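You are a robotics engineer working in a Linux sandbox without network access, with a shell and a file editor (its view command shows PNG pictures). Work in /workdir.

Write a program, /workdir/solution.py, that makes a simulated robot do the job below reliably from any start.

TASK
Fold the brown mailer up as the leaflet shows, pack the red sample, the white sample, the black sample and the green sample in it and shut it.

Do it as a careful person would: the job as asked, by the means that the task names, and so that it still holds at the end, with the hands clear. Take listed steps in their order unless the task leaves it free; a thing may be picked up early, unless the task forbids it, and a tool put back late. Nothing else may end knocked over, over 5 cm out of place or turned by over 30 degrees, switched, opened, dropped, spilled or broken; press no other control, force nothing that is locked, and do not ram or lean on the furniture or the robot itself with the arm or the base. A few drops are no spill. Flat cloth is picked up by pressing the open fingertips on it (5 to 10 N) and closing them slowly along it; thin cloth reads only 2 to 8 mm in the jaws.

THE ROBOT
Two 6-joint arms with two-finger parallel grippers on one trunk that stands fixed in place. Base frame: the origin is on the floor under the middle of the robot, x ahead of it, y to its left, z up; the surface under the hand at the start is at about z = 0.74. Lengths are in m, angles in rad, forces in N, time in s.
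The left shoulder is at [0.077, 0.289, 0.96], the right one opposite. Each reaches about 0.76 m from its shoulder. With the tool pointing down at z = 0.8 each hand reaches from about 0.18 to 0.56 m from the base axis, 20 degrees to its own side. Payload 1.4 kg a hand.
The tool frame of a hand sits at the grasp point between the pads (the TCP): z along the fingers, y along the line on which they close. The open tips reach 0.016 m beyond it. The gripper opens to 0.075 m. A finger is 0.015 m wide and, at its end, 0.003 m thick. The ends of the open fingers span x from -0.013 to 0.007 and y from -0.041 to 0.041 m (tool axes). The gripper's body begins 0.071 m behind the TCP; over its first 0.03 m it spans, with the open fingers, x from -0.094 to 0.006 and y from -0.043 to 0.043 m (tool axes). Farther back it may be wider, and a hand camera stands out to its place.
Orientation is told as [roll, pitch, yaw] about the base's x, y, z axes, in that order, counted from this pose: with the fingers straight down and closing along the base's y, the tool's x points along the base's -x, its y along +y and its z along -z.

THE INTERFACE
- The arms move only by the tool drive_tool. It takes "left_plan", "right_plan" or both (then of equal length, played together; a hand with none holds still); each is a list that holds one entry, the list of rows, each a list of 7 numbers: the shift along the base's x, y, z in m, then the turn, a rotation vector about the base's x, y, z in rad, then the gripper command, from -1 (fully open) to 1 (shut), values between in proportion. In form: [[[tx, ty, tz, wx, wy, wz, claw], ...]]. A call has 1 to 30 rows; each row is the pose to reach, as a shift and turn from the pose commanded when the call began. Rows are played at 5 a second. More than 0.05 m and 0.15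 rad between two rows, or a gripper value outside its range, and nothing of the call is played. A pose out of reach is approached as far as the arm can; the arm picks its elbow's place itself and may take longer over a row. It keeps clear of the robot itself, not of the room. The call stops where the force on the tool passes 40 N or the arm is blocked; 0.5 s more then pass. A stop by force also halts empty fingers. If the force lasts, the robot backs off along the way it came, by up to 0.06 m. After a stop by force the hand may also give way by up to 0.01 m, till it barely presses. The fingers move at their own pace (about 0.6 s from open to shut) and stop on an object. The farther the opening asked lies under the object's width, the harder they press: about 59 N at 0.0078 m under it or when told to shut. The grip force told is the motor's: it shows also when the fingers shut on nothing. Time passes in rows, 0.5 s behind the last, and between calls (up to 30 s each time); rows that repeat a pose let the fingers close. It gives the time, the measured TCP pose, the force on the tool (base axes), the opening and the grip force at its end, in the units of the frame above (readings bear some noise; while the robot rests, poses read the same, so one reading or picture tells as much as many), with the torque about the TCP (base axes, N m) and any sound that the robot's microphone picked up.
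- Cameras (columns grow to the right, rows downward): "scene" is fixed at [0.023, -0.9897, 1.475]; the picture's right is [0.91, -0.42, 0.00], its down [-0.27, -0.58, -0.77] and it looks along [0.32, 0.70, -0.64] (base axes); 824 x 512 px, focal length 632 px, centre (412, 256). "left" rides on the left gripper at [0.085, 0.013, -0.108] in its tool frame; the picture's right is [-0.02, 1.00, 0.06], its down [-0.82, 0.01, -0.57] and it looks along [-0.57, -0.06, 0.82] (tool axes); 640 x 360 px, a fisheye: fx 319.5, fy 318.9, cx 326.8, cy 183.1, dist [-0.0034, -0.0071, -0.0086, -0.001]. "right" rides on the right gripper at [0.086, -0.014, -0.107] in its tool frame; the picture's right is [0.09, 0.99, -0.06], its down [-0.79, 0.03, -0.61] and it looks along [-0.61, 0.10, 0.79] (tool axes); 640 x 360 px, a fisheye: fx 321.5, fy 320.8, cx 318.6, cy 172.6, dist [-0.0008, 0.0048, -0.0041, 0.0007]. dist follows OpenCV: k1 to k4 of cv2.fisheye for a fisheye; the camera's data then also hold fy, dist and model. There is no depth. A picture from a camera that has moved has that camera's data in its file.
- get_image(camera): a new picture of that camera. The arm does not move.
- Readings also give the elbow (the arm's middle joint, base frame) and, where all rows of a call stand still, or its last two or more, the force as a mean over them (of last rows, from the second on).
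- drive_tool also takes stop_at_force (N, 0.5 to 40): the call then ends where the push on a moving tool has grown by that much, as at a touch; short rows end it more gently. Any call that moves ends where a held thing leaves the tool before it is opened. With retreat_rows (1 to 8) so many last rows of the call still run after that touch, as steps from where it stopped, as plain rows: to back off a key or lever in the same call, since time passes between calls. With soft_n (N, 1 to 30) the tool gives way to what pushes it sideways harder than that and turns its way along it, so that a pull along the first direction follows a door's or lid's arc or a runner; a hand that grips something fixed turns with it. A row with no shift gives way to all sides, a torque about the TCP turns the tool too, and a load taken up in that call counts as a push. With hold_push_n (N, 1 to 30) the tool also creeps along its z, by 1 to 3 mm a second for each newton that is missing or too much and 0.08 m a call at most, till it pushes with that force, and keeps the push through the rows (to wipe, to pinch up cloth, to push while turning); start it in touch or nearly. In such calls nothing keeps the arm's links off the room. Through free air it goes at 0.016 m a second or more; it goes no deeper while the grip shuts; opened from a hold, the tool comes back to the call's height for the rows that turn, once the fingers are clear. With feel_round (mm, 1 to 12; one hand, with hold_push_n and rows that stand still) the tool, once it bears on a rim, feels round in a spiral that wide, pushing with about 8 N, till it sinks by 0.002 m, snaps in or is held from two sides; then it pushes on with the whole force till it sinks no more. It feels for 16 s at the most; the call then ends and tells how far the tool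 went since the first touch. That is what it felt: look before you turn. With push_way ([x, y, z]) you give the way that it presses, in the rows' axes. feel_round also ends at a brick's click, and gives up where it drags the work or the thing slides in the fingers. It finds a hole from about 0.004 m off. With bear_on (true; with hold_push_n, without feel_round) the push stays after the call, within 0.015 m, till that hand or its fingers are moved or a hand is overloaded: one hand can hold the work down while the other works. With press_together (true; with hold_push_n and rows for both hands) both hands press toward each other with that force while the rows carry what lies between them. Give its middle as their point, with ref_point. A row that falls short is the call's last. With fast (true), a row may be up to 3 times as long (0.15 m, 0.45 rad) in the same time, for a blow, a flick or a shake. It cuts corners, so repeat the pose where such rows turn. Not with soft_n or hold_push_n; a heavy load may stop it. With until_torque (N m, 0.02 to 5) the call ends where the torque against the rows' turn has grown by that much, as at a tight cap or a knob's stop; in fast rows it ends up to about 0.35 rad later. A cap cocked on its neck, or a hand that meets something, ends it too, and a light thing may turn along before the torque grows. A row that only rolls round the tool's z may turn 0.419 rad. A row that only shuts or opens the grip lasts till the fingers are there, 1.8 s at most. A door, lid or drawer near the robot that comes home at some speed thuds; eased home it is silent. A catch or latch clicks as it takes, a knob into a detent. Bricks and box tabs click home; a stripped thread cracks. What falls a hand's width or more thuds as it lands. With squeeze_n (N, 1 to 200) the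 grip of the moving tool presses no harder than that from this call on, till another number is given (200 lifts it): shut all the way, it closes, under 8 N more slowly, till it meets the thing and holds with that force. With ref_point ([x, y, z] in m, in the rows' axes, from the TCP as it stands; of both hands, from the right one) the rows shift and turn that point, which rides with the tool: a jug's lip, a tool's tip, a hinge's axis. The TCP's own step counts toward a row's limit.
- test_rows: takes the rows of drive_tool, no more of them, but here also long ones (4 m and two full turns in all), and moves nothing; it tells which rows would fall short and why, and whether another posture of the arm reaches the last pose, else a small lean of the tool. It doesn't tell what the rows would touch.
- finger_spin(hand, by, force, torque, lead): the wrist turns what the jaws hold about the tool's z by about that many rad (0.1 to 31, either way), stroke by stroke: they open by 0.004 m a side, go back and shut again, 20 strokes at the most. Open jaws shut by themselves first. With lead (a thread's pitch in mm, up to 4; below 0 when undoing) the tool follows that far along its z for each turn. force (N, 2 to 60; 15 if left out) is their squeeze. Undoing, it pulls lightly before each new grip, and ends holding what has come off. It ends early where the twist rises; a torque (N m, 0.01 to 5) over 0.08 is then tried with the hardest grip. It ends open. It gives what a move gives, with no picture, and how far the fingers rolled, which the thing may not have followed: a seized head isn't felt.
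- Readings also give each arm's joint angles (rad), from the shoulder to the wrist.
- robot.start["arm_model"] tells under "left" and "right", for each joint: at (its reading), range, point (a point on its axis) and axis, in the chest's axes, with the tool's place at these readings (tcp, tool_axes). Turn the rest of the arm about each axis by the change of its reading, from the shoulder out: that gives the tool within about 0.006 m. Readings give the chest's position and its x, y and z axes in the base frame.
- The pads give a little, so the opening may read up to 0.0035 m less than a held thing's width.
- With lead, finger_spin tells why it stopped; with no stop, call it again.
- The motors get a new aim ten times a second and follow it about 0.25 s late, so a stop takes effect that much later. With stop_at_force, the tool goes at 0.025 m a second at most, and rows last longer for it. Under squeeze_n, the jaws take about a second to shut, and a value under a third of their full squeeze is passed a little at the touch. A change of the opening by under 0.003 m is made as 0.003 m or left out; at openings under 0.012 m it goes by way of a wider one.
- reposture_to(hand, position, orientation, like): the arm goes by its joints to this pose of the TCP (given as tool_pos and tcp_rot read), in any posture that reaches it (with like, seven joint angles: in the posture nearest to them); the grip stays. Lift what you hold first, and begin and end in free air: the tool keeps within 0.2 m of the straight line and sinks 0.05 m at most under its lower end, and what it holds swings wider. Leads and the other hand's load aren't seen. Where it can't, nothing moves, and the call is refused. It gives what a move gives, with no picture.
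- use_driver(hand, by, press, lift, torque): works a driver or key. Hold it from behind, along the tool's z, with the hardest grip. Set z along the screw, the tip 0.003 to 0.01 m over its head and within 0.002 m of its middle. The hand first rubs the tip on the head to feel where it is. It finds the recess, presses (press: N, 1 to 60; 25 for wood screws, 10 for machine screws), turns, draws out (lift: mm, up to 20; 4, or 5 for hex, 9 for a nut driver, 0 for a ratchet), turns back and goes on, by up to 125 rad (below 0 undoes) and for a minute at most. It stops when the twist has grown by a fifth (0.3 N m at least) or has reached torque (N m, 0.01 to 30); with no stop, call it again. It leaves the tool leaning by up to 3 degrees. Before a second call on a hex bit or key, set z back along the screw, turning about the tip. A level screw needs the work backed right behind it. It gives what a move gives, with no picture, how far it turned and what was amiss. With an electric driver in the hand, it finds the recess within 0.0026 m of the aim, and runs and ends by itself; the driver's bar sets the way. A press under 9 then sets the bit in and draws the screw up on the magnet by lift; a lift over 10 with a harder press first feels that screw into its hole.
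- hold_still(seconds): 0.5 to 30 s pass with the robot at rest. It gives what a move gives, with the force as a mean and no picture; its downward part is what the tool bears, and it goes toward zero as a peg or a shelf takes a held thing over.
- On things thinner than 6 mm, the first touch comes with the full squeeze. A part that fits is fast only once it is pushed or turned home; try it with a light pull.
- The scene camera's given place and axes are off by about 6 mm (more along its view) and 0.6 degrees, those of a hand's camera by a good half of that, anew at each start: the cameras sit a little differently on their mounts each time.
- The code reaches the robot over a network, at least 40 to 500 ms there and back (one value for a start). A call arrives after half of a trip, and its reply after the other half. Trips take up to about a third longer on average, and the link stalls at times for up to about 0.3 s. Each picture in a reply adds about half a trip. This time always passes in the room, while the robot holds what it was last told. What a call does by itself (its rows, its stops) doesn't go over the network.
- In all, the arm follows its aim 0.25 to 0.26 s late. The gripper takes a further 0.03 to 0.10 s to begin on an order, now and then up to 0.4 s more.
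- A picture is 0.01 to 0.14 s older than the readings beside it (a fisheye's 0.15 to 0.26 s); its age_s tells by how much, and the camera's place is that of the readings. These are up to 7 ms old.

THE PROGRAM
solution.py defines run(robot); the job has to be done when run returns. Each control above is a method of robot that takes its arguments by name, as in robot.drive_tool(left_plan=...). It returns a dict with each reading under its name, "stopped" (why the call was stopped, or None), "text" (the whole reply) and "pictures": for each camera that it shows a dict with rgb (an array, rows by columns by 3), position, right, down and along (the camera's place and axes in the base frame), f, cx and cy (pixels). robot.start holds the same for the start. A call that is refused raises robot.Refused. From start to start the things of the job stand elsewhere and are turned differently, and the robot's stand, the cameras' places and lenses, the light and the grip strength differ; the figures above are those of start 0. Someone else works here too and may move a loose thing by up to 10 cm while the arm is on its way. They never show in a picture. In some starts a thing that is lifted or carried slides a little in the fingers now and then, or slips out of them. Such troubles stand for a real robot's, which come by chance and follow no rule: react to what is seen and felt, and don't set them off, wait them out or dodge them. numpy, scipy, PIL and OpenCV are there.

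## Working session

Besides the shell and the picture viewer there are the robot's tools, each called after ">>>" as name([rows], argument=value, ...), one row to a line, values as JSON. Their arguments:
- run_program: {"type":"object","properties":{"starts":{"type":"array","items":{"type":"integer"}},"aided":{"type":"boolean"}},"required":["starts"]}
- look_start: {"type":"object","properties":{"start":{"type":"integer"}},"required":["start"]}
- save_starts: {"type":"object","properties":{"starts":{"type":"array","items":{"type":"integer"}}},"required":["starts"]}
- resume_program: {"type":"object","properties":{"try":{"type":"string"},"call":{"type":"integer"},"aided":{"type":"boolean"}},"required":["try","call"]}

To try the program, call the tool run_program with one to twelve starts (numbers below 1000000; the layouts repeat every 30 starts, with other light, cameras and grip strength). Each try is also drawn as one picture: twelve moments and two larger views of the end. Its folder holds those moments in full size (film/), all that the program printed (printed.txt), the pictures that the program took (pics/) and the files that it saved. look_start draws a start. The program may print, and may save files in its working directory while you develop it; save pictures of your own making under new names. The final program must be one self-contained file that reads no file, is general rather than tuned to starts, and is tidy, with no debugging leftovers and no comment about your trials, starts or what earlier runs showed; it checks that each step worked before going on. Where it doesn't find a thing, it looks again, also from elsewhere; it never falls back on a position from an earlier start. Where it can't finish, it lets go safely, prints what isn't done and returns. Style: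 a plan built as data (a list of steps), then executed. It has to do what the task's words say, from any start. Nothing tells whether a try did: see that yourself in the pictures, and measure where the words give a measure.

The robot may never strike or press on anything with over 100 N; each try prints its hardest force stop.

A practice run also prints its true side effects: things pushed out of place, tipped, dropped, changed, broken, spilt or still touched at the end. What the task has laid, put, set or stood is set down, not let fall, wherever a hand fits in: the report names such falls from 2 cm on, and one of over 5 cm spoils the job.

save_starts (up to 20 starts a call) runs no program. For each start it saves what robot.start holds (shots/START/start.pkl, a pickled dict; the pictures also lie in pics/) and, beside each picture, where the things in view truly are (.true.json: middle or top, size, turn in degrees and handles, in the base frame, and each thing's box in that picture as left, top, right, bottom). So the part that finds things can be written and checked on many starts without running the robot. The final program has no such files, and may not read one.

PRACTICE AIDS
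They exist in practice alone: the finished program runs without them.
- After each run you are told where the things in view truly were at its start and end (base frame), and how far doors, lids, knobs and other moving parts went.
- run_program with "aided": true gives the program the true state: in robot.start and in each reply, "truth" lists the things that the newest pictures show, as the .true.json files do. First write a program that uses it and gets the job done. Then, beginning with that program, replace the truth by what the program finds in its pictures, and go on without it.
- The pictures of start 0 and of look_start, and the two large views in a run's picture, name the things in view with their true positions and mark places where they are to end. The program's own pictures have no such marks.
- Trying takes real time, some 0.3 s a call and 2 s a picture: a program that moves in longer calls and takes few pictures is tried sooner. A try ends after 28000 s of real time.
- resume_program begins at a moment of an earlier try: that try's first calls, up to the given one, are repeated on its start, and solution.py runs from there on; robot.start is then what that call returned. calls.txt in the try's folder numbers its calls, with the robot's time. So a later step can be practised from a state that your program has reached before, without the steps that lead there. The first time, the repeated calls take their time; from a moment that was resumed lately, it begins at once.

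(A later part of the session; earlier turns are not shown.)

>>> run_program(starts=[8,38], aided=true)

```text
start 8: the program ran to its end; ended at 198 s after 56 calls; force stops 0; side effects: none; picture: runs/034_start8/film.png
truly, at the start (base frame, m): brown mailer middle [0.391, -0.007, 0.748], turned -92.0 degrees; red sample middle [0.28, 0.346, 0.756], turned 0.0 degrees; brown mailer inside top [0.395, -0.007, 0.75], turned -92.0 degrees; white sample middle [0.41, -0.377, 0.756], turned -148.0 degrees; black sample middle [0.283, -0.264, 0.756], turned 177.0 degrees; green sample middle [0.507, 0.285, 0.756], turned -67.0 degrees; brown mailer left front ear middle [0.302, 0.125, 0.748], turned to -0.0 degrees (shut 90.0, open 0.0); brown mailer right front ear middle [0.293, -0.132, 0.748], turned to -0.0 degrees (shut 90.0, open 0.0); brown mailer right outer wall middle [0.387, -0.142, 0.748], turned to 0.0 degrees (shut 90.0, open 0.0); brown mailer right wall top middle [0.386, -0.176, 0.748], turned to 0.0 degrees (shut 90.0, open 0.0); brown mailer left outer wall middle [0.396, 0.128, 0.748], turned to 0.0 degrees (shut 90.0, open 0.0); brown mailer left wall top middle [0.397, 0.163, 0.748], turned to 0.0 degrees (shut 90.0, open 0.0); brown mailer right inner wall middle [0.385, -0.211, 0.748], turned to 0.0 degrees (shut 90.0, open 0.0); brown mailer left inner wall middle [0.398, 0.197, 0.748], turned to 0.0 degrees (shut 90.0, open 0.0); brown mailer front wall middle [0.296, -0.003, 0.748], turned to 0.0 degrees (shut 90.0, open 0.0); brown mailer right back ear middle [0.481, -0.138, 0.748], turned to 0.0 degrees (shut 90.0, open 0.0)
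truly, at the end (base frame, m): brown mailer middle [0.392, -0.007, 0.748], turned -92.0 degrees; red sample middle [0.28, 0.346, 0.756], turned 0.0 degrees; brown mailer inside top [0.396, -0.007, 0.75], turned -92.0 degrees; white sample middle [0.41, -0.377, 0.756], turned -148.0 degrees; black sample middle [0.283, -0.264, 0.756], turned 177.0 degrees; green sample middle [0.507, 0.285, 0.756], turned -67.0 degrees; brown mailer left inner wall middle [0.396, 0.109, 0.819], turned to 54.2 degrees (shut 90.0, open 0.0); brown mailer right inner wall middle [0.387, -0.122, 0.82], turned to 51.5 degrees (shut 90.0, open 0.0); brown mailer right wall top middle [0.386, -0.149, 0.801], turned to 46.7 degrees (shut 90.0, open 0.0); brown mailer right front ear middle [0.328, -0.107, 0.79], turned to 84.8 degrees (shut 90.0, open 0.0); brown mailer left front ear middle [0.336, 0.098, 0.79], turned to 84.6 degrees (shut 90.0, open 0.0); brown mailer left outer wall middle [0.397, 0.117, 0.773], turned to 50.4 degrees (shut 90.0, open 0.0); brown mailer right outer wall middle [0.387, -0.13, 0.773], turned to 50.9 degrees (shut 90.0, open 0.0); brown mailer left back ear middle [0.462, 0.093, 0.79], turned to 84.9 degrees (shut 90.0, open 0.0); brown mailer right back ear middle [0.454, -0.111, 0.79], turned to 85.4 degrees (shut 90.0, open 0.0); brown mailer front wall middle [0.309, -0.003, 0.773], turned to 53.0 degrees (shut 90.0, open 0.0)
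truly, parts that move: brown mailer left front ear turns from 90 (shut) to 0 (open) degrees: -0 at the start, -0 to 92.4 on the way, 84.6 at the end; brown mailer right front ear turns from 90 (shut) to 0 (open) degrees: -0 at the start, -0 to 90.1 on the way, 84.8 at the end; brown mailer right outer wall turns from 90 (shut) to 0 (open) degrees: 0 at the start, 0 to 90.3 on the way, 50.9 at the end; brown mailer right wall top turns from 90 (shut) to 0 (open) degrees: 0 at the start, 0 to 98.2 on the way, 46.7 at the end; brown mailer left outer wall turns from 90 (shut) to 0 (open) degrees: 0 at the start, 0 to 90.4 on the way, 50.4 at the end; brown mailer left wall top turns from 90 (shut) to 0 (open) degrees: 0 at the start, 0 to 98 on the way, 45.6 at the end; brown mailer right inner wall turns from 90 (shut) to 0 (open) degrees: 0 at the start, 0 to 111 on the way, 51.5 at the end; brown mailer left inner wall turns from 90 (shut) to 0 (open) degrees: 0 at the start, 0 to 109.1 on the way, 54.2 at the end

start 38: the program ran to its end; ended at 202 s after 56 calls; force stops 0; side effects: none; picture: runs/034_start38/film.png
truly, at the start (base frame, m): brown mailer middle [0.391, -0.007, 0.748], turned -92.0 degrees; red sample middle [0.28, 0.346, 0.756], turned 0.0 degrees; brown mailer inside top [0.395, -0.007, 0.75], turned -92.0 degrees; white sample middle [0.41, -0.377, 0.756], turned -148.0 degrees; black sample middle [0.283, -0.264, 0.756], turned 177.0 degrees; green sample middle [0.507, 0.285, 0.756], turned -67.0 degrees; brown mailer right front ear middle [0.293, -0.132, 0.748], turned to -0.0 degrees (shut 90.0, open 0.0); brown mailer right outer wall middle [0.387, -0.142, 0.748], turned to 0.0 degrees (shut 90.0,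 open 0.0); brown mailer right wall top middle [0.386, -0.176, 0.748], turned to 0.0 degrees (shut 90.0, open 0.0); brown mailer left front ear middle [0.302, 0.125, 0.748], turned to -0.0 degrees (shut 90.0, open 0.0); brown mailer front wall middle [0.296, -0.003, 0.748], turned to 0.0 degrees (shut 90.0, open 0.0); brown mailer right inner wall middle [0.385, -0.211, 0.748], turned to 0.0 degrees (shut 90.0, open 0.0); brown mailer left outer wall middle [0.396, 0.128, 0.748], turned to 0.0 degrees (shut 90.0, open 0.0); brown mailer left wall top middle [0.397, 0.163, 0.748], turned to 0.0 degrees (shut 90.0, open 0.0); brown mailer left inner wall middle [0.398, 0.197, 0.748], turned to 0.0 degrees (shut 90.0, open 0.0); brown mailer right back ear middle [0.481, -0.138, 0.748], turned to 0.0 degrees (shut 90.0, open 0.0)
truly, at the end (base frame, m): brown mailer middle [0.392, -0.006, 0.748], turned -92.0 degrees; red sample middle [0.28, 0.346, 0.756], turned 0.0 degrees; brown mailer inside top [0.396, -0.006, 0.75], turned -92.0 degrees; white sample middle [0.41, -0.377, 0.756], turned -148.0 degrees; black sample middle [0.283, -0.264, 0.756], turned 177.0 degrees; green sample middle [0.507, 0.285, 0.756], turned -67.0 degrees; brown mailer right wall top middle [0.388, -0.106, 0.811], turned to 93.4 degrees (shut 90.0, open 0.0); brown mailer left inner wall middle [0.397, 0.105, 0.811], turned to 59.5 degrees (shut 90.0, open 0.0); brown mailer right inner wall middle [0.388, -0.102, 0.78], turned to 85.9 degrees (shut 90.0, open 0.0); brown mailer right outer wall middle [0.388, -0.109, 0.78], turned to 89.6 degrees (shut 90.0, open 0.0); brown mailer right lid wing middle [0.461, -0.124, 0.875], turned to -1.4 degrees (shut 90.0, open 0.0); brown mailer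 left lid wing middle [0.47, 0.107, 0.875], turned to -1.4 degrees (shut 90.0, open 0.0); brown mailer left wall top middle [0.398, 0.136, 0.801], turned to 55.6 degrees (shut 90.0, open 0.0); brown mailer right front ear middle [0.353, -0.104, 0.779], turned to 89.6 degrees (shut 90.0, open 0.0); brown mailer left front ear middle [0.361, 0.096, 0.779], turned to 89.4 degrees (shut 90.0, open 0.0); brown mailer right back ear middle [0.425, -0.107, 0.78], turned to 89.5 degrees (shut 90.0, open 0.0)
truly, parts that move: brown mailer right front ear turns from 90 (shut) to 0 (open) degrees: -0 at the start, -0 to 90 on the way, 89.6 at the end; brown mailer right outer wall turns from 90 (shut) to 0 (open) degrees: 0 at the start, 0 to 90.4 on the way, 89.6 at the end; brown mailer right wall top turns from 90 (shut) to 0 (open) degrees: 0 at the start, 0 to 98.6 on the way, 93.4 at the end; brown mailer left front ear turns from 90 (shut) to 0 (open) degrees: -0 at the start, -0 to 96.3 on the way, 89.4 at the end; brown mailer front wall turns from 90 (shut) to 0 (open) degrees: 0 at the start, 0 to 92 on the way, 89.9 at the end; brown mailer right inner wall turns from 90 (shut) to 0 (open) degrees: 0 at the start, 0 to 106.4 on the way, 85.9 at the end; brown mailer left outer wall turns from 90 (shut) to 0 (open) degrees: 0 at the start, 0 to 90.4 on the way, 89.1 at the end; brown mailer left wall top turns from 90 (shut) to 0 (open) degrees: 0 at the start, 0 to 98.9 on the way, 55.6 at the end
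```

```bash
cd /workdir && for d in $(ls -dt runs/*/ | head -2); do echo $d; sed 's/[lr]([-0-9 ]*|/(/g' ${d}out.txt | tr '\n' ';' ; echo; done
```

```text
runs/034_start38/
2 t5 pin (0) @[0.391, -0.007, 0.748] -92.0 0;3 t11 pry (0) LFE17 @[0.392, -0.007, 0.748] -92.0 0;4 t17 ear (0) LFE90;6 t24 pry (0) LBE15 @[0.392, -0.008, 0.748] -92.0 0;7 t30 ear (0) LBE90;8 t36 pry2 (75) LI3 LT7;11 t43 pin (0) @[0.392, -0.007, 0.748] -92.0 0;12 t50 pry (0) RFE16;13 t55 ear (0) RFE90;15 t63 pry (0) RBE15 @[0.392, -0.006, 0.748] -92.0 0;16 t69 ear (0) RBE90;17 t75 pry2 (75) RI3 RT7;19 t80 pin (0) (30) ;21 t87 up (2) F40 RFE72;22 t90 rel (30) F19 RFE86;24 t98 up (2) F69 RFE72 @[0.392, -0.007, 0.748] -92.0 0;25 t101 rel (30) F35 RFE87;28 t116 up (2) F89 RFE72;29 t119 rel (30) F51 RFE86;31 t127 up (2) B52 RBE76;32 t130 rel (30) B21 RBE87;34 t138 up (2) B74 RBE76;35 t141 rel (30) B33 RBE88;37 t147 up (2) B86 RBE76;38 t148 press (2) ;39 t154 over (58) ;40 t156 both (58) LBE92 LFE93;41 t160 free (0) B87 F92;42 t166 180 (73) LBE93 LFE95 RBE90 RFE90 RI23 RO90 RT67 @[0.392, -0.006, 0.748] -92.0 0;43 t168 deep (34) F91 LBE92 RI58 RT99;44 t170 pinch (8) LBE93 LFE96 RI106 RT74 @[0.392, -0.005, 0.748] -92.0 0;   NOTE ['heard: click, click'];45 t176 10 (56) RI97 RW-1 RT82;46 t178 24 (56) RI86 RT94;47 t181 L off (0) F90 LI4 LID-1;48 t187 180 (73) LBE90 LFE90 LI18 LO90 LT77;49 t189 deep (34) LI58 LT99;50 t191 pinch (8) LI110 LT70;51 t197 10 (56) LBE89 LI62 LO89 LT92;52 t199 24 (56) LBE90 LI60 LT98;53 t202 off (56) (56) LFE89 LW-1 LT56 RT93 @[0.392, -0.006, 0.748] -92.0 0;56 pic ('scene', 'left', 'right') ;
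runs/034_start8/
2 t5 pin (0) @[0.391, -0.007, 0.748] -92.0 0;3 t11 pry (0) LFE17;4 t16 ear (0) LFE90;6 t24 pry (0) LBE15 @[0.392, -0.007, 0.748] -92.0 0;7 t30 ear (0) LBE90;8 t35 pry2 (74) LI3 LT7;11 t42 pin (0) ;12 t49 pry (0) RFE18;13 t54 ear (0) RFE90;15 t62 pry (0) RBE15;16 t67 ear (0) RBE90 @[0.392, -0.006, 0.748] -92.0 0;17 t73 pry2 (74) RI4 RT7;19 t78 pin (0) (30) @[0.392, -0.007, 0.748] -92.0 0;21 t86 up (2) F40 RFE72;22 t88 rel (30) F19 RFE87;24 t96 up (2) F68 RFE72;25 t99 rel (30) F35 RFE87;28 t113 up (2) F89 RFE72;29 t116 rel (30) F51 RFE88;31 t124 up (2) B51 RBE76;32 t128 rel (30) B21 RBE87;34 t135 up (2) B74 RBE76;35 t138 rel (30) B32 RBE88;37 t144 up (2) B86 RBE76;38 t145 press (2) ;39 t150 over (58) ;40 t152 both (58) LBE92;41 t157 free (0) B87 F92 LFE91;42 t162 180 (72) LBE93 LFE92 RBE90 RFE90 RI26 RO90 RT67;43 t164 deep (34) F91 RI58 RT98;44 t166 pinch (8) RI111 RT69;45 t172 10 (56) RI60 RW-1 RO88 RT89;46 t174 24 (56) RI56 RO89 RT98;47 t178 L off (0) LID-2;48 t183 180 (73) LBE90 LFE90 LI17 LO90 LT76;49 t185 deep (34) LI59 LO89 LT98;50 t187 pinch (8) LI109 LO90 LT71;51 t193 10 (56) LI62 LO89 LT96;52 t195 24 (56) LT98;53 t197 off (56) (56) LBE85 LFE85 LI54 LO50 LT46 RBE85 RFE85 RI52 RO51 RT47;56 pic ('scene', 'left', 'right') F53;
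```

```bash
cd /workdir && ls && ls dev tmp runs | head -120 && cat dev/kin.py dev/base2.py
```

```text
dev
pics
runs
shots
solution.py
start0
tmp
dev:
base0.py
base1.py
base2.py
draw.py
dry.py
e1.py
e2.py
e3.py
e4.py
e5.py
e6.py
e7.py
e8.py
flat.py
kin.py
mk
model.py
mont.py
o
prim.py
res.py
shape.py
util.py
zoom.py

runs:
003_start8
004_start8
005_start8
006_start8
007_start8
008_start8
009_start8
010_start8
011_start8
012_start8
013_start38
013_start68
013_start8
014_start8
015_start8
016_start8
017_start8
018_start8
019_start8
020_start8
021_start8
022_start8
023_start8
024_start8
025_start8
026_start8
027_start8
028_start8
029_start8
030_start8
031_start8
032_start8
033_start8
034_start38
034_start8

tmp:
a.png
b.png
cal.pkl
cal.py
cal2.py
cal3.py
cal38.pkl
cal4.py
cal68.pkl
cal8.pkl
fr.py
geo.py
grip.py
kp.py
log.pkl
mean.png
out.txt
rect.py
sc.py
sc2.py
tips.py
tips2.py
tips3.py
import numpy as np
from scipy.spatial.transform import Rotation as Rot
SIDE={'left':1,'right':-1}
L1,L2,A2,L3,L4,OFFX=0.264,0.2522,0.2402,0.074,0.1667,0.044
LIM=np.array([[-2.5,2.5],[-1.536,2.059],[0.035,3.054],[-1.536,1.536],[-1.536,1.536],[-2.059,2.059]])
def Rx(a): c,s=np.cos(a),np.sin(a); return np.array([[1,0,0],[0,c,-s],[0,s,c]])
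def Ry(a): c,s=np.cos(a),np.sin(a); return np.array([[c,0,s],[0,1,0],[-s,0,c]])
def Rz(a): c,s=np.cos(a),np.sin(a); return np.array([[c,-s,0],[s,c,0],[0,0,1]])
def fk(h,q,full=False):
    b=np.array([0.06,0.3*SIDE[h],0.96]); A=Rz(q[0]); y=A[:,1]
    s=b+A[:,0]*0.02; e=s+A@Ry(q[1])[:,2]*L1; w=e+A@Ry(q[1]+q[2]-A2)[:,2]*L2
    B=A@Ry(q[1]+q[2]+q[3]); c=w+B[:,2]*L3; R=B@Rx(q[4])@Rz(q[5]); p=c+R@np.array([OFFX,0,L4])
    if full: return p,R,np.array([b,s,e,w,c,c]),np.array([[0,0,1.],y,y,y,B[:,0],R[:,2]])
    return p,R
def jac(h,q):
    p,R,P,Ax=fk(h,q,True); return np.vstack([np.cross(Ax,p-P).T,Ax.T])
def ik(h,p,R):
    c=np.asarray(p)-R@np.array([OFFX,0,L4])-np.array([0.06,0.3*SIDE[h],0.96])
    q0=np.arctan2(c[1],c[0]); M=Rz(-q0)@R; z=M[:,2]
    q4=-np.arcsin(np.clip(z[1],-1,1)); phi=np.arctan2(z[0],z[2])%(2*np.pi); q5=np.arctan2(M[1,0],M[1,1])
    r=np.hypot(c[0],c[1])-0.02-L3*np.sin(phi); zz=c[2]-L3*np.cos(phi); d=np.hypot(r,zz)
    g=np.arccos(np.clip((d*d-L1*L1-L2*L2)/(2*L1*L2),-1,1))
    q1=np.arctan2(r,zz)-np.arctan2(L2*np.sin(g),L1+L2*np.cos(g))
    q=np.array([q0,q1,g+A2,phi-q1-g-A2,q4,q5])
    return q,min((q-LIM[:,0]).min(),(LIM[:,1]-q).min(),(L1+L2-d)*8)
import pickle, time, cv2
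R0=np.diag([-1.,1.,-1.]); KP=np.array([80,80,80,10,10,10.]); LAG=np.radians([.27,.27,.27,.3,.25,.3])
np.set_printoptions(precision=1,suppress=True,linewidth=200)
def rv(v): return Rot.from_rotvec(np.asarray(v,float)).as_matrix()
def logR(R): return Rot.from_matrix(R).as_rotvec()
rad=np.radians
def cs(a): return np.cos(rad(a))
def sn(a): return np.sin(rad(a))
def claw(w): return float(np.clip(1-2*w/0.075,-1,1))
OUTF=open('out.txt','w')
def say(*a): print(*a,file=OUTF,flush=True)
QM=np.array([0,.7,1.5,.7,0,0])
CAL={'left':(rad([.17,.12,.37,-2.41,.59,1.16]),rad([-.15,.38,-.17,-.66,-.03,-.1]),np.array([-10.69,.13,-1.18])/1000,rv(rad([.21,-.64,0]))),
     'right':(rad([.2,.3,.19,.94,.57,-3.3]),rad([-.05,.27,-.1,-.4,-.34,-.18]),np.array([4.11,2.18,-3.21])/1000,rv(rad([-.05,-.75,0])))}
def tfk(h,q):
    dq,gn,t,B=CAL[h]; b0=np.array([.06,.3*SIDE[h],.96]); p,R=fk(h,q+dq+gn*(q-QM)); return b0+B@(p-b0)+t,B@R
def tik(h,p,R):
    dq,gn,t,B=CAL[h]; b0=np.array([.06,.3*SIDE[h],.96]); q,m=ik(h,b0+B.T@(p-t-b0),B.T@R); return q-dq-gn*(q-QM),m
SHORT={'front wall':'F','back wall':'B','lid':'LID','tuck flap':'TK','left lid wing':'LW','right lid wing':'RW'}
for s_ in ('left','right'):
    for a_,b_ in (('front ear','FE'),('back ear','BE'),('outer wall','O'),('wall top','T'),('inner wall','I')): SHORT[s_+' '+a_]=s_[0].upper()+b_
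def W(x,y,z,inward=0,fwd=0,spin=0,g=0,pt=(2,0,16),F=(0,0,0),R=None,at=None,T=(0,0,0)):
    "waypoint in the mailer frame, written for the left hand (mirrored for the right)"
    if R is None: R=Ry(-rad(fwd))@Rx(-rad(inward))@Rz(rad(spin))@R0
    return ((np.array([x,y,z])-R@pt)/1000,R,g/1000,np.r_[F,np.cross(R@(pt if at is None else at)/1000,F)+T])
class Bot:
    def __init__(s,robot):
        s.r=robot; s.last=robot.start; s.log=[]; s.cmd={}; s.want={}; s.play={}; s.seen={}
        for h in SIDE: s.sync(h)
        if RESUME:
            s.cmd,s.want=[{h:[np.array(x) for x in v] for h,v in D.items()} for D in RESUME]
            for w in s.want.values():
                if len(w[3])==3: w[3]=np.r_[w[3],np.cross(w[1][:,2]*.016,w[3])]
            if type(robot).__name__=='Fake':
                s.cmd={h:[*s.tocmd(h,*w[:2],w[3]),w[2]] for h,w in s.want.items()}; robot.s=dict(s.cmd)
        s.rec('start',robot.start); s.c=np.array([.392,-.006,.748]); s.M=Rz(rad(-2)); s.frame()
    def sync(s,h):
        g=s.cmd[h][2] if h in s.cmd else s.last[h+'_opening']*(s.last[h+'_grip_force']<5)
        s.cmd[h]=[*s.read(h),g]; s.want[h]=[*s.true(h),g,np.zeros(6)]; s.play[h]=(ik(h,*s.read(h))[0],np.zeros(6))
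    def frame(s):
        T={t['name']:t for t in s.log[-1].get('truth',[])}
        if 'brown mailer' in T and T['brown mailer']['size'][2]<.01:
            m=T['brown mailer']; s.c=np.array([*m['centre'][:2],s.c[2]]); s.M=Rz(np.radians(m['yaw']+90))
    def world(s,h,w):
        m=np.diag([1,SIDE[h],1.]); return [s.c+s.M@m@w[0],s.M@m@w[1]@m,w[2],np.r_[s.M@m@w[3][:3],SIDE[h]*s.M@m@w[3][3:]]]
    def read(s,h): return np.array(s.last[h+'_tool_pos']),Rot.from_euler('xyz',s.last[h+'_tcp_rot']).as_matrix()@R0
    def true(s,h): return tfk(h,ik(h,*s.read(h))[0])
    def tocmd(s,h,p,R,F):
        q,m=tik(h,p,R); q0,lead=s.play[h]; lead=np.clip(lead+(q-q0)/rad(.5),-1,1); s.play[h]=(q,lead)
        p2,R2=fk(h,q+lead*LAG+jac(h,q).T@F/KP); m2=ik(h,p2,R2)[1]
        if min(m,m2)<0: say('LIMIT',h,p*1000,np.degrees(q),'%.2f %.2f'%(m,m2))
        return p2,R2
    def rec(s,tag,o):
        d=dict(o); d['tag']=tag; d['cmd']={h:[np.copy(x) for x in v] for h,v in s.cmd.items()}; d['want']=dict(s.want); d['wall']=time.time(); s.log.append(d)
    def snap(s,show=0,**A):
        if type(s.r).__name__=='Fake': s.r.snap(s,A,show)
    def save(s): pickle.dump(s.log,open('log.pkl','wb'))
    def pic(s,*cams):
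        for cam in cams:
            o=s.r.get_image(camera=cam); d=dict(s.last); d.update(o); s.rec('pic',d)
        say(len(s.log)-1,'pic',cams,s.ang())
    def go(s,left=None,right=None,v=0.15,w=0.65,hold=0,tag='',**kw):
        P={h:[s.world(h,y) for y in (x if isinstance(x,list) else [x])] for h,x in (('left',left),('right',right)) if x is not None}
        n=max(len(x) for x in P.values()); cur={h:s.want[h] for h in P}; rows={h:[] for h in P}
        for i in range(n):
            nxt={h:P[h][min(i,len(P[h])-1)] for h in P}
            m=max(1,*[int(np.ceil(max(np.linalg.norm(nxt[h][3]-cur[h][3])/6,abs(nxt[h][2]-cur[h][2])/.025,np.linalg.norm(nxt[h][0]-cur[h][0])/(v/5),np.linalg.norm(logR(nxt[h][1]@cur[h][1].T))/(w/5))-1e-6)) for h in P])
            for h in P:
                a,b=cur[h],nxt[h]; d=logR(b[1]@a[1].T)
                rows[h]+=[[a[0]+(b[0]-a[0])*k/m,rv(d*k/m)@a[1],a[2]+(b[2]-a[2])*k/m,a[3]+(b[3]-a[3])*k/m] for k in range(1,m+1)]
            cur=nxt
        for h in P: rows[h]+=[rows[h][-1]]*hold
        C={h:[[*s.tocmd(h,p,R,F),g] for p,R,g,F in rows[h]] for h in P}; D={h:[] for h in P}
        for i in range(len(rows[h])):
            A={h:C[h][i-1] if i else s.cmd[h] for h in P}
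            m=max(int(max(np.linalg.norm(C[h][i][0]-A[h][0])/.049,np.linalg.norm(logR(C[h][i][1]@A[h][1].T))/.148))+1 for h in P)
            for h in P: a,b=A[h],C[h][i]; D[h]+=[[a[0]+(b[0]-a[0])*k/m,rv(logR(b[1]@a[1].T)*k/m)@a[1],b[2]] for k in range(1,m+1)]
        for h in P: s.want[h]=rows[h][-1]
        for i in range(0,len(D[h]),30):
            plans={h+'_plan':[[[*map(float,p-s.cmd[h][0]),*map(float,logR(R@s.cmd[h][1].T)),claw(g)] for p,R,g in D[h][i:i+30]]] for h in P}
            o=s.r.drive_tool(**plans,**kw); s.last=o
            for h in P: s.cmd[h]=D[h][i:i+30][-1]
            s.rec('go '+tag,o)
            notes=[l for l in o['text'].split('\n') if l and not l.startswith(('left_','right_','chest','time','stops so')) and 'joints allow' not in l]
            if notes: say('   NOTE',notes)
            if o['stopped'] or 'out of reach' in o['text']:
                say('   STOPPED',tag)
                say(s.ang()); raise SystemError
        if tag: say(len(s.log)-1,'t%.0f'%o['time_s'],tag,*[s.show(h) for h in P],s.ang())
        return o
    def ang(s):
        T={t['name']:t for t in s.log[-1].get('truth',[])}; m=T.get('brown mailer',{})
        A={SHORT[k[13:]]:round(t['now'],getattr(s,'nd',None)) for k,t in sorted(T.items()) if 'now' in t and k[13:] in SHORT}
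        if m: A['@']='%s %s %s'%(m.get('centre'),m.get('yaw'),m.get('tilt'))
        out=' '.join('%s%s'%kv for kv in A.items() if s.seen.get(kv[0],0)!=kv[1]); s.seen.update(A); return out
    def show(s,h):
        pt,Rt=s.true(h); w=s.want[h]; e=s.M.T@(pt+Rt[:,2]*.016-w[0]-w[1][:,2]*.016)*1000*[1,SIDE[h],1]
        return '%s(%.0f %.0f %.0f|%.0f)'%(h[0],*e,s.last[h+'_opening']*1000)
def run(robot):
    b=Bot(robot)
    try: main(b)
    except SystemError: b.pic('scene')
    finally: b.save()
```

```bash
cd /workdir && cat dev/prim.py dev/e8.py dev/mk dev/o
```

```text
OTHER={'left':'right','right':'left'}
def arc(x,y0,z0,a,r,t=0,F=0,Fz=0,dz=0,pt=(2,-3,16),**k):
    return W(x,y0+r*cs(a),z0+r*sn(a)+dz,t,fwd=12*(x>50),pt=pt,F=(0,-F*cs(a),Fz-F*sn(a)),**k)
def pin(b,h,x=0,y=30,t=25):
    b.go(**{h:[W(x,y,80,t),W(x,y,8,t),W(x,y,2,t),W(x,y,2,t,F=(0,0,-24))]},tag='pin')
def unpin(x=0,y=30,t=25): return [W(x,y,2,t),W(x,y,80,t)]
def pry(b,h,x,y0,r,top=50,F=6,g=0,rise=0):
    A=lambda *a,**k: arc(x,y0,-1.5,*a,**k)
    b.go(**{h:[A(0,r+7,5,dz=30),A(0,r+7,5,dz=6),A(0,r+6,5,Fz=-2),A(0,r+6,5,Fz=-2),A(0,r,5,F,-2.5),A(0,r,5,F,-2.5),A(0,r,5,F,-1),A(2,r,5,F)]+[A(a,r,5-.5*a,F,dz=rise*min(1,a/30)) for a in np.linspace(7,top,5)]
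       +[A(top,r+12,5-.5*top,dz=rise),A(top/2,r+16,20,g=g),A(8,r+14,45,g=g,pt=(2,g/2+3,16))]},tag='pry')
def ear(b,h,x):
    pry(b,h,x,100,60)
    A=lambda a,r=44,**k: arc(x,100,0,a,r,np.interp(a,[30,110],[45,0]),**k)
    b.go(**{h:[A(3,66),A(3,50),A(15,47)]+[A(a) for a in (35,60,85,110,135,158,174)]+[A(174,Fz=-6)]*3+[A(a) for a in (160,135,110)]+[W(x,100,46,fwd=12*(x>50)),W(x,168,45,fwd=12*(x>50))]},tag='ear')
def chain(a,d,r,x=0,t=None,lean=25,**k):
    y=103.2+63*cs(a)+6.9*cs((a+d)/2)+r*cs(d); z=63*sn(a)+6.9*sn((a+d)/2)+r*sn(d)
    return W(x,y,z,R=Rx(-rad(90-d if t is None else t))@Ry(-rad(lean))@R0,**k)
def curl(b,h,x=-15):
    pry(b,h,x,168,66,68,g=24,rise=9); lo=dict(g=24,pt=(2,12,16))
    b.go(**{h:[W(x,240,1,48,**lo),W(x,226,1,48,**lo),chain(0,15,50,x,48,5,**lo),chain(0,40,48,x,lean=15,**lo),chain(0,40,36,x,**lo),chain(0,40,36,x,g=0)]},hold=3,tag='grip')
    b.go(**{h:[chain(0,d,36,x) for d in (55,70,85,100,115,130,140)]},hold=15,tag='curl'); b.snap(0,RT=72,RI=73,RFE=88,RBE=88,LFE=88,LBE=88); b.pic('scene')
    b.go(**{h:[chain(a,d,36,x) for a,d in ((0,130),(0,115),(20,110),(40,110),(60,112),(80,118),(100,125))]},hold=5,tag='raise'); b.snap(0,RO=100,RT=12,RI=13)
    b.go(**{h:[chain(75,122,36,x),chain(50,122,36,x),chain(50,122,36,x,g=30)]},hold=2,tag='open')
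    b.go(**{h:[chain(50,122,80,x,g=30)]},tag='off')
def pry2(b,h,x=-30,y0=168,r=66,top=56):
    A=lambda *a,**k: arc(x,y0,-1.5,*a,pt=(2,37.5,16),g=75,**k); F=6; t0=3; k=.6
    B=lambda a:A(a,r,t0-k*a,F,dz=8*min(1,a/30))
    b.go(**{h:[A(0,r+7,t0,dz=80),A(0,r+7,t0,dz=6),A(0,r+6,t0,Fz=-2),A(0,r+6,t0,Fz=-2),A(0,r,t0,F,-2.5),A(0,r,t0,F,-2.5),A(0,r,t0,F,-1),A(2,r,t0,F)]+[B(a) for a in np.linspace(7,top,5)]+[A(top,r+14,t0-k*top,dz=8),A(40,r+30,0,dz=40)]},tag='pry2')
def rail(a,lift=0,Fx=0,Fz=0,l=30,g=58,share=0):
    "slanted edge of the front finger on the front ear, wall at angle a"
    hh=58.2+lift; u=hh*cs(a)-l*sn(a); z=hh*sn(a)+l*cs(a); R=Rx(-rad(42))@Rz(rad(90))@R0; y=g/2+4
    return W(-64-u,100,z,R=R,g=g,pt=(-16,y,-3.3),at=(-16,y*(1-2*share),-3.3),F=(Fx,0,Fz))
def handle(side,a,off,g=0,up=0,Fz=0,e=88,T=0):
    "grip on an ear: wall at a, tool leaning off+side*a, ear at e"
    hh,l=(42,39) if side>0 else (28,42)
    Q=Ry(-rad(side*a))@Rx(rad(e-90)); p=np.array([64*side,100,0])+Q@[hh*side,0,l]
    return W(*p,R=Q@Ry(-rad(off))@R0,g=g,pt=(0,0,4+up),F=(0,0,Fz),T=(0,-side*T,0))
def stroke(b,h,side,a0,l0,a1,rest,hold=10):
    off=l0-side*a0; H=lambda a,*x,**k: handle(side,a,off,*x,**k); K='FB'[side>0]; E=h[0].upper()+K+'E'; e=76 if side>0 else 72
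    b.go(**{h:[handle(side,a0,off+7*(side>0),30,45),H(a0,30),H(a0),H(a0),H(a0)]}); b.snap(0,**{K:a0,E:88})
    b.go(**{h:[H(a0+(a1-a0)*u,e=88+(e-88)*min(1,1.5*u),T=.22,Fz=-3) for u in np.linspace(.1,1,5)]},hold=hold,tag='up'); b.snap(0,**{K:a1,E:e})
    if rest: b.go(**{h:[H((a1+rest)/2,e=82),H(rest),H(rest,30),H(rest,30),handle(side,rest,off+3,30,30)]},tag='rel'); b.snap(0,**{K:rest,E:88})
    return H
def push(y,z,t,lean,g=0,x=-8,F=(0,0,0)): return W(x,y,z,R=Rx(-rad(t))@Ry(-rad(lean))@R0,g=g,pt=(2,-g/2-2,15),F=F)
def roll(b,h):
    P=[push(255,60,45,10),push(250,1,45,10),push(222,1,45,10)]
    P+=[push(103+r*cs(a)+2*sn(a),r*sn(a)-2*cs(a),t,lean,g) for a,r,t,lean,g in ((10,108,45,10,0),(25,100,45,15,0),(45,98,40,25,0),(65,98,25,27,20),(80,102,15,27,45),(92,106,8,27,70))]
    D=lambda d,r,g,f=2: push(98+r*cs(d)+2*sn(d),65+r*sn(d)-2*cs(d),0,27,g,F=(0,-f*sn(d),f*cs(d)))
    b.go(**{h:P+[D(115,42,75),D(140,42,75),D(160,42,75),D(180,44,72)]},tag='180')
    G=lambda g,z,y=99.7,Fz=0: W(-8,y,z,0,27,g=g,F=(0,0,Fz))
    b.go(**{h:[D(200,46,65),D(220,48,52),D(235,52,42,0),G(36,12,88,-3),G(34,8,90,-3)]},hold=2,tag='deep')
    b.go(**{h:[G(0,8)]},hold=5,tag='pinch')
    b.go(**{h:[G(30,8),G(30,8),G(30,85),top(25),top(5),top(0),top(0,-10)]},tag='10')
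    b.go(**{h:[top(0,-24)]},hold=5,tag='24')
def top(up,Fz=0): return W(-6,98,66+up,38,spin=90,g=58,pt=(-16,0,-3.3),F=(0,0,Fz))
def main(b):
    for h in ('left','right'):
        b.go(**{h:W(-90,168,90),OTHER[h]:W(0,90,110,10)})
        pin(b,OTHER[h]); ear(b,h,-90); ear(b,h,82); pry2(b,h)
        b.go(**{OTHER[h]:unpin(),h:W(0,200,110)})
    P=lambda z,F=0:W(-12,8,z,22,24,F=(0,0,F))
    b.go(left=[P(80),P(8),P(2),P(2,-15)],right=W(-90,120,110,g=30),tag='pin')
    stroke(b,'right',-1,0,10,40,18); stroke(b,'right',-1,18,20,68,35); stroke(b,'right',-1,35,25,89,51,40)
    stroke(b,'right',1,0,4,52,21); stroke(b,'right',1,21,3,74,33); H=stroke(b,'right',1,33,3,87,0,0)
    b.go(right=H(87,e=76,T=.22,Fz=-12),tag='press')
    b.go(left=[P(2),P(100),W(-40,100,120,30,spin=45,g=58),rail(65,28),rail(48,8)],tag='over')
    b.go(left=[rail(48),rail(50,0,2,-5),rail(60,0,1.5,-8),rail(75,0,1,-8),rail(88,0,0,-8),rail(90,0,0,-18,share=.5)],tag='both')
    b.go(right=[H(87,e=80),H(87,e=95),H(87,e=92),H(87,30,e=92),H(87,30,e=92),H(87,30,50,e=92),W(-8,200,100,20,30)],tag='free')
    roll(b,'right')
    b.go(left=[rail(90,0),rail(90,30),W(-20,200,120,30,10,45)],tag='L off')
    roll(b,'left')
    b.go(left=[top(0),top(40)],right=[top(0),top(40)],tag='off'); b.pic('scene','left','right')
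#!/bin/bash
cd /workdir; (cat dev/kin.py; python dev/res.py; cat dev/base2.py "$@") > solution.py && python dev/dry.py
#!/bin/bash
cd /workdir; d=$(ls -dt runs/*/ | head -1); echo $d $(date +%H:%M); cat ${d}out.txt; tail -1 ${d}calls.txt | cut -c1-60; python dev/mont.py $(basename $d) ${1:-3} ${@:2}
```

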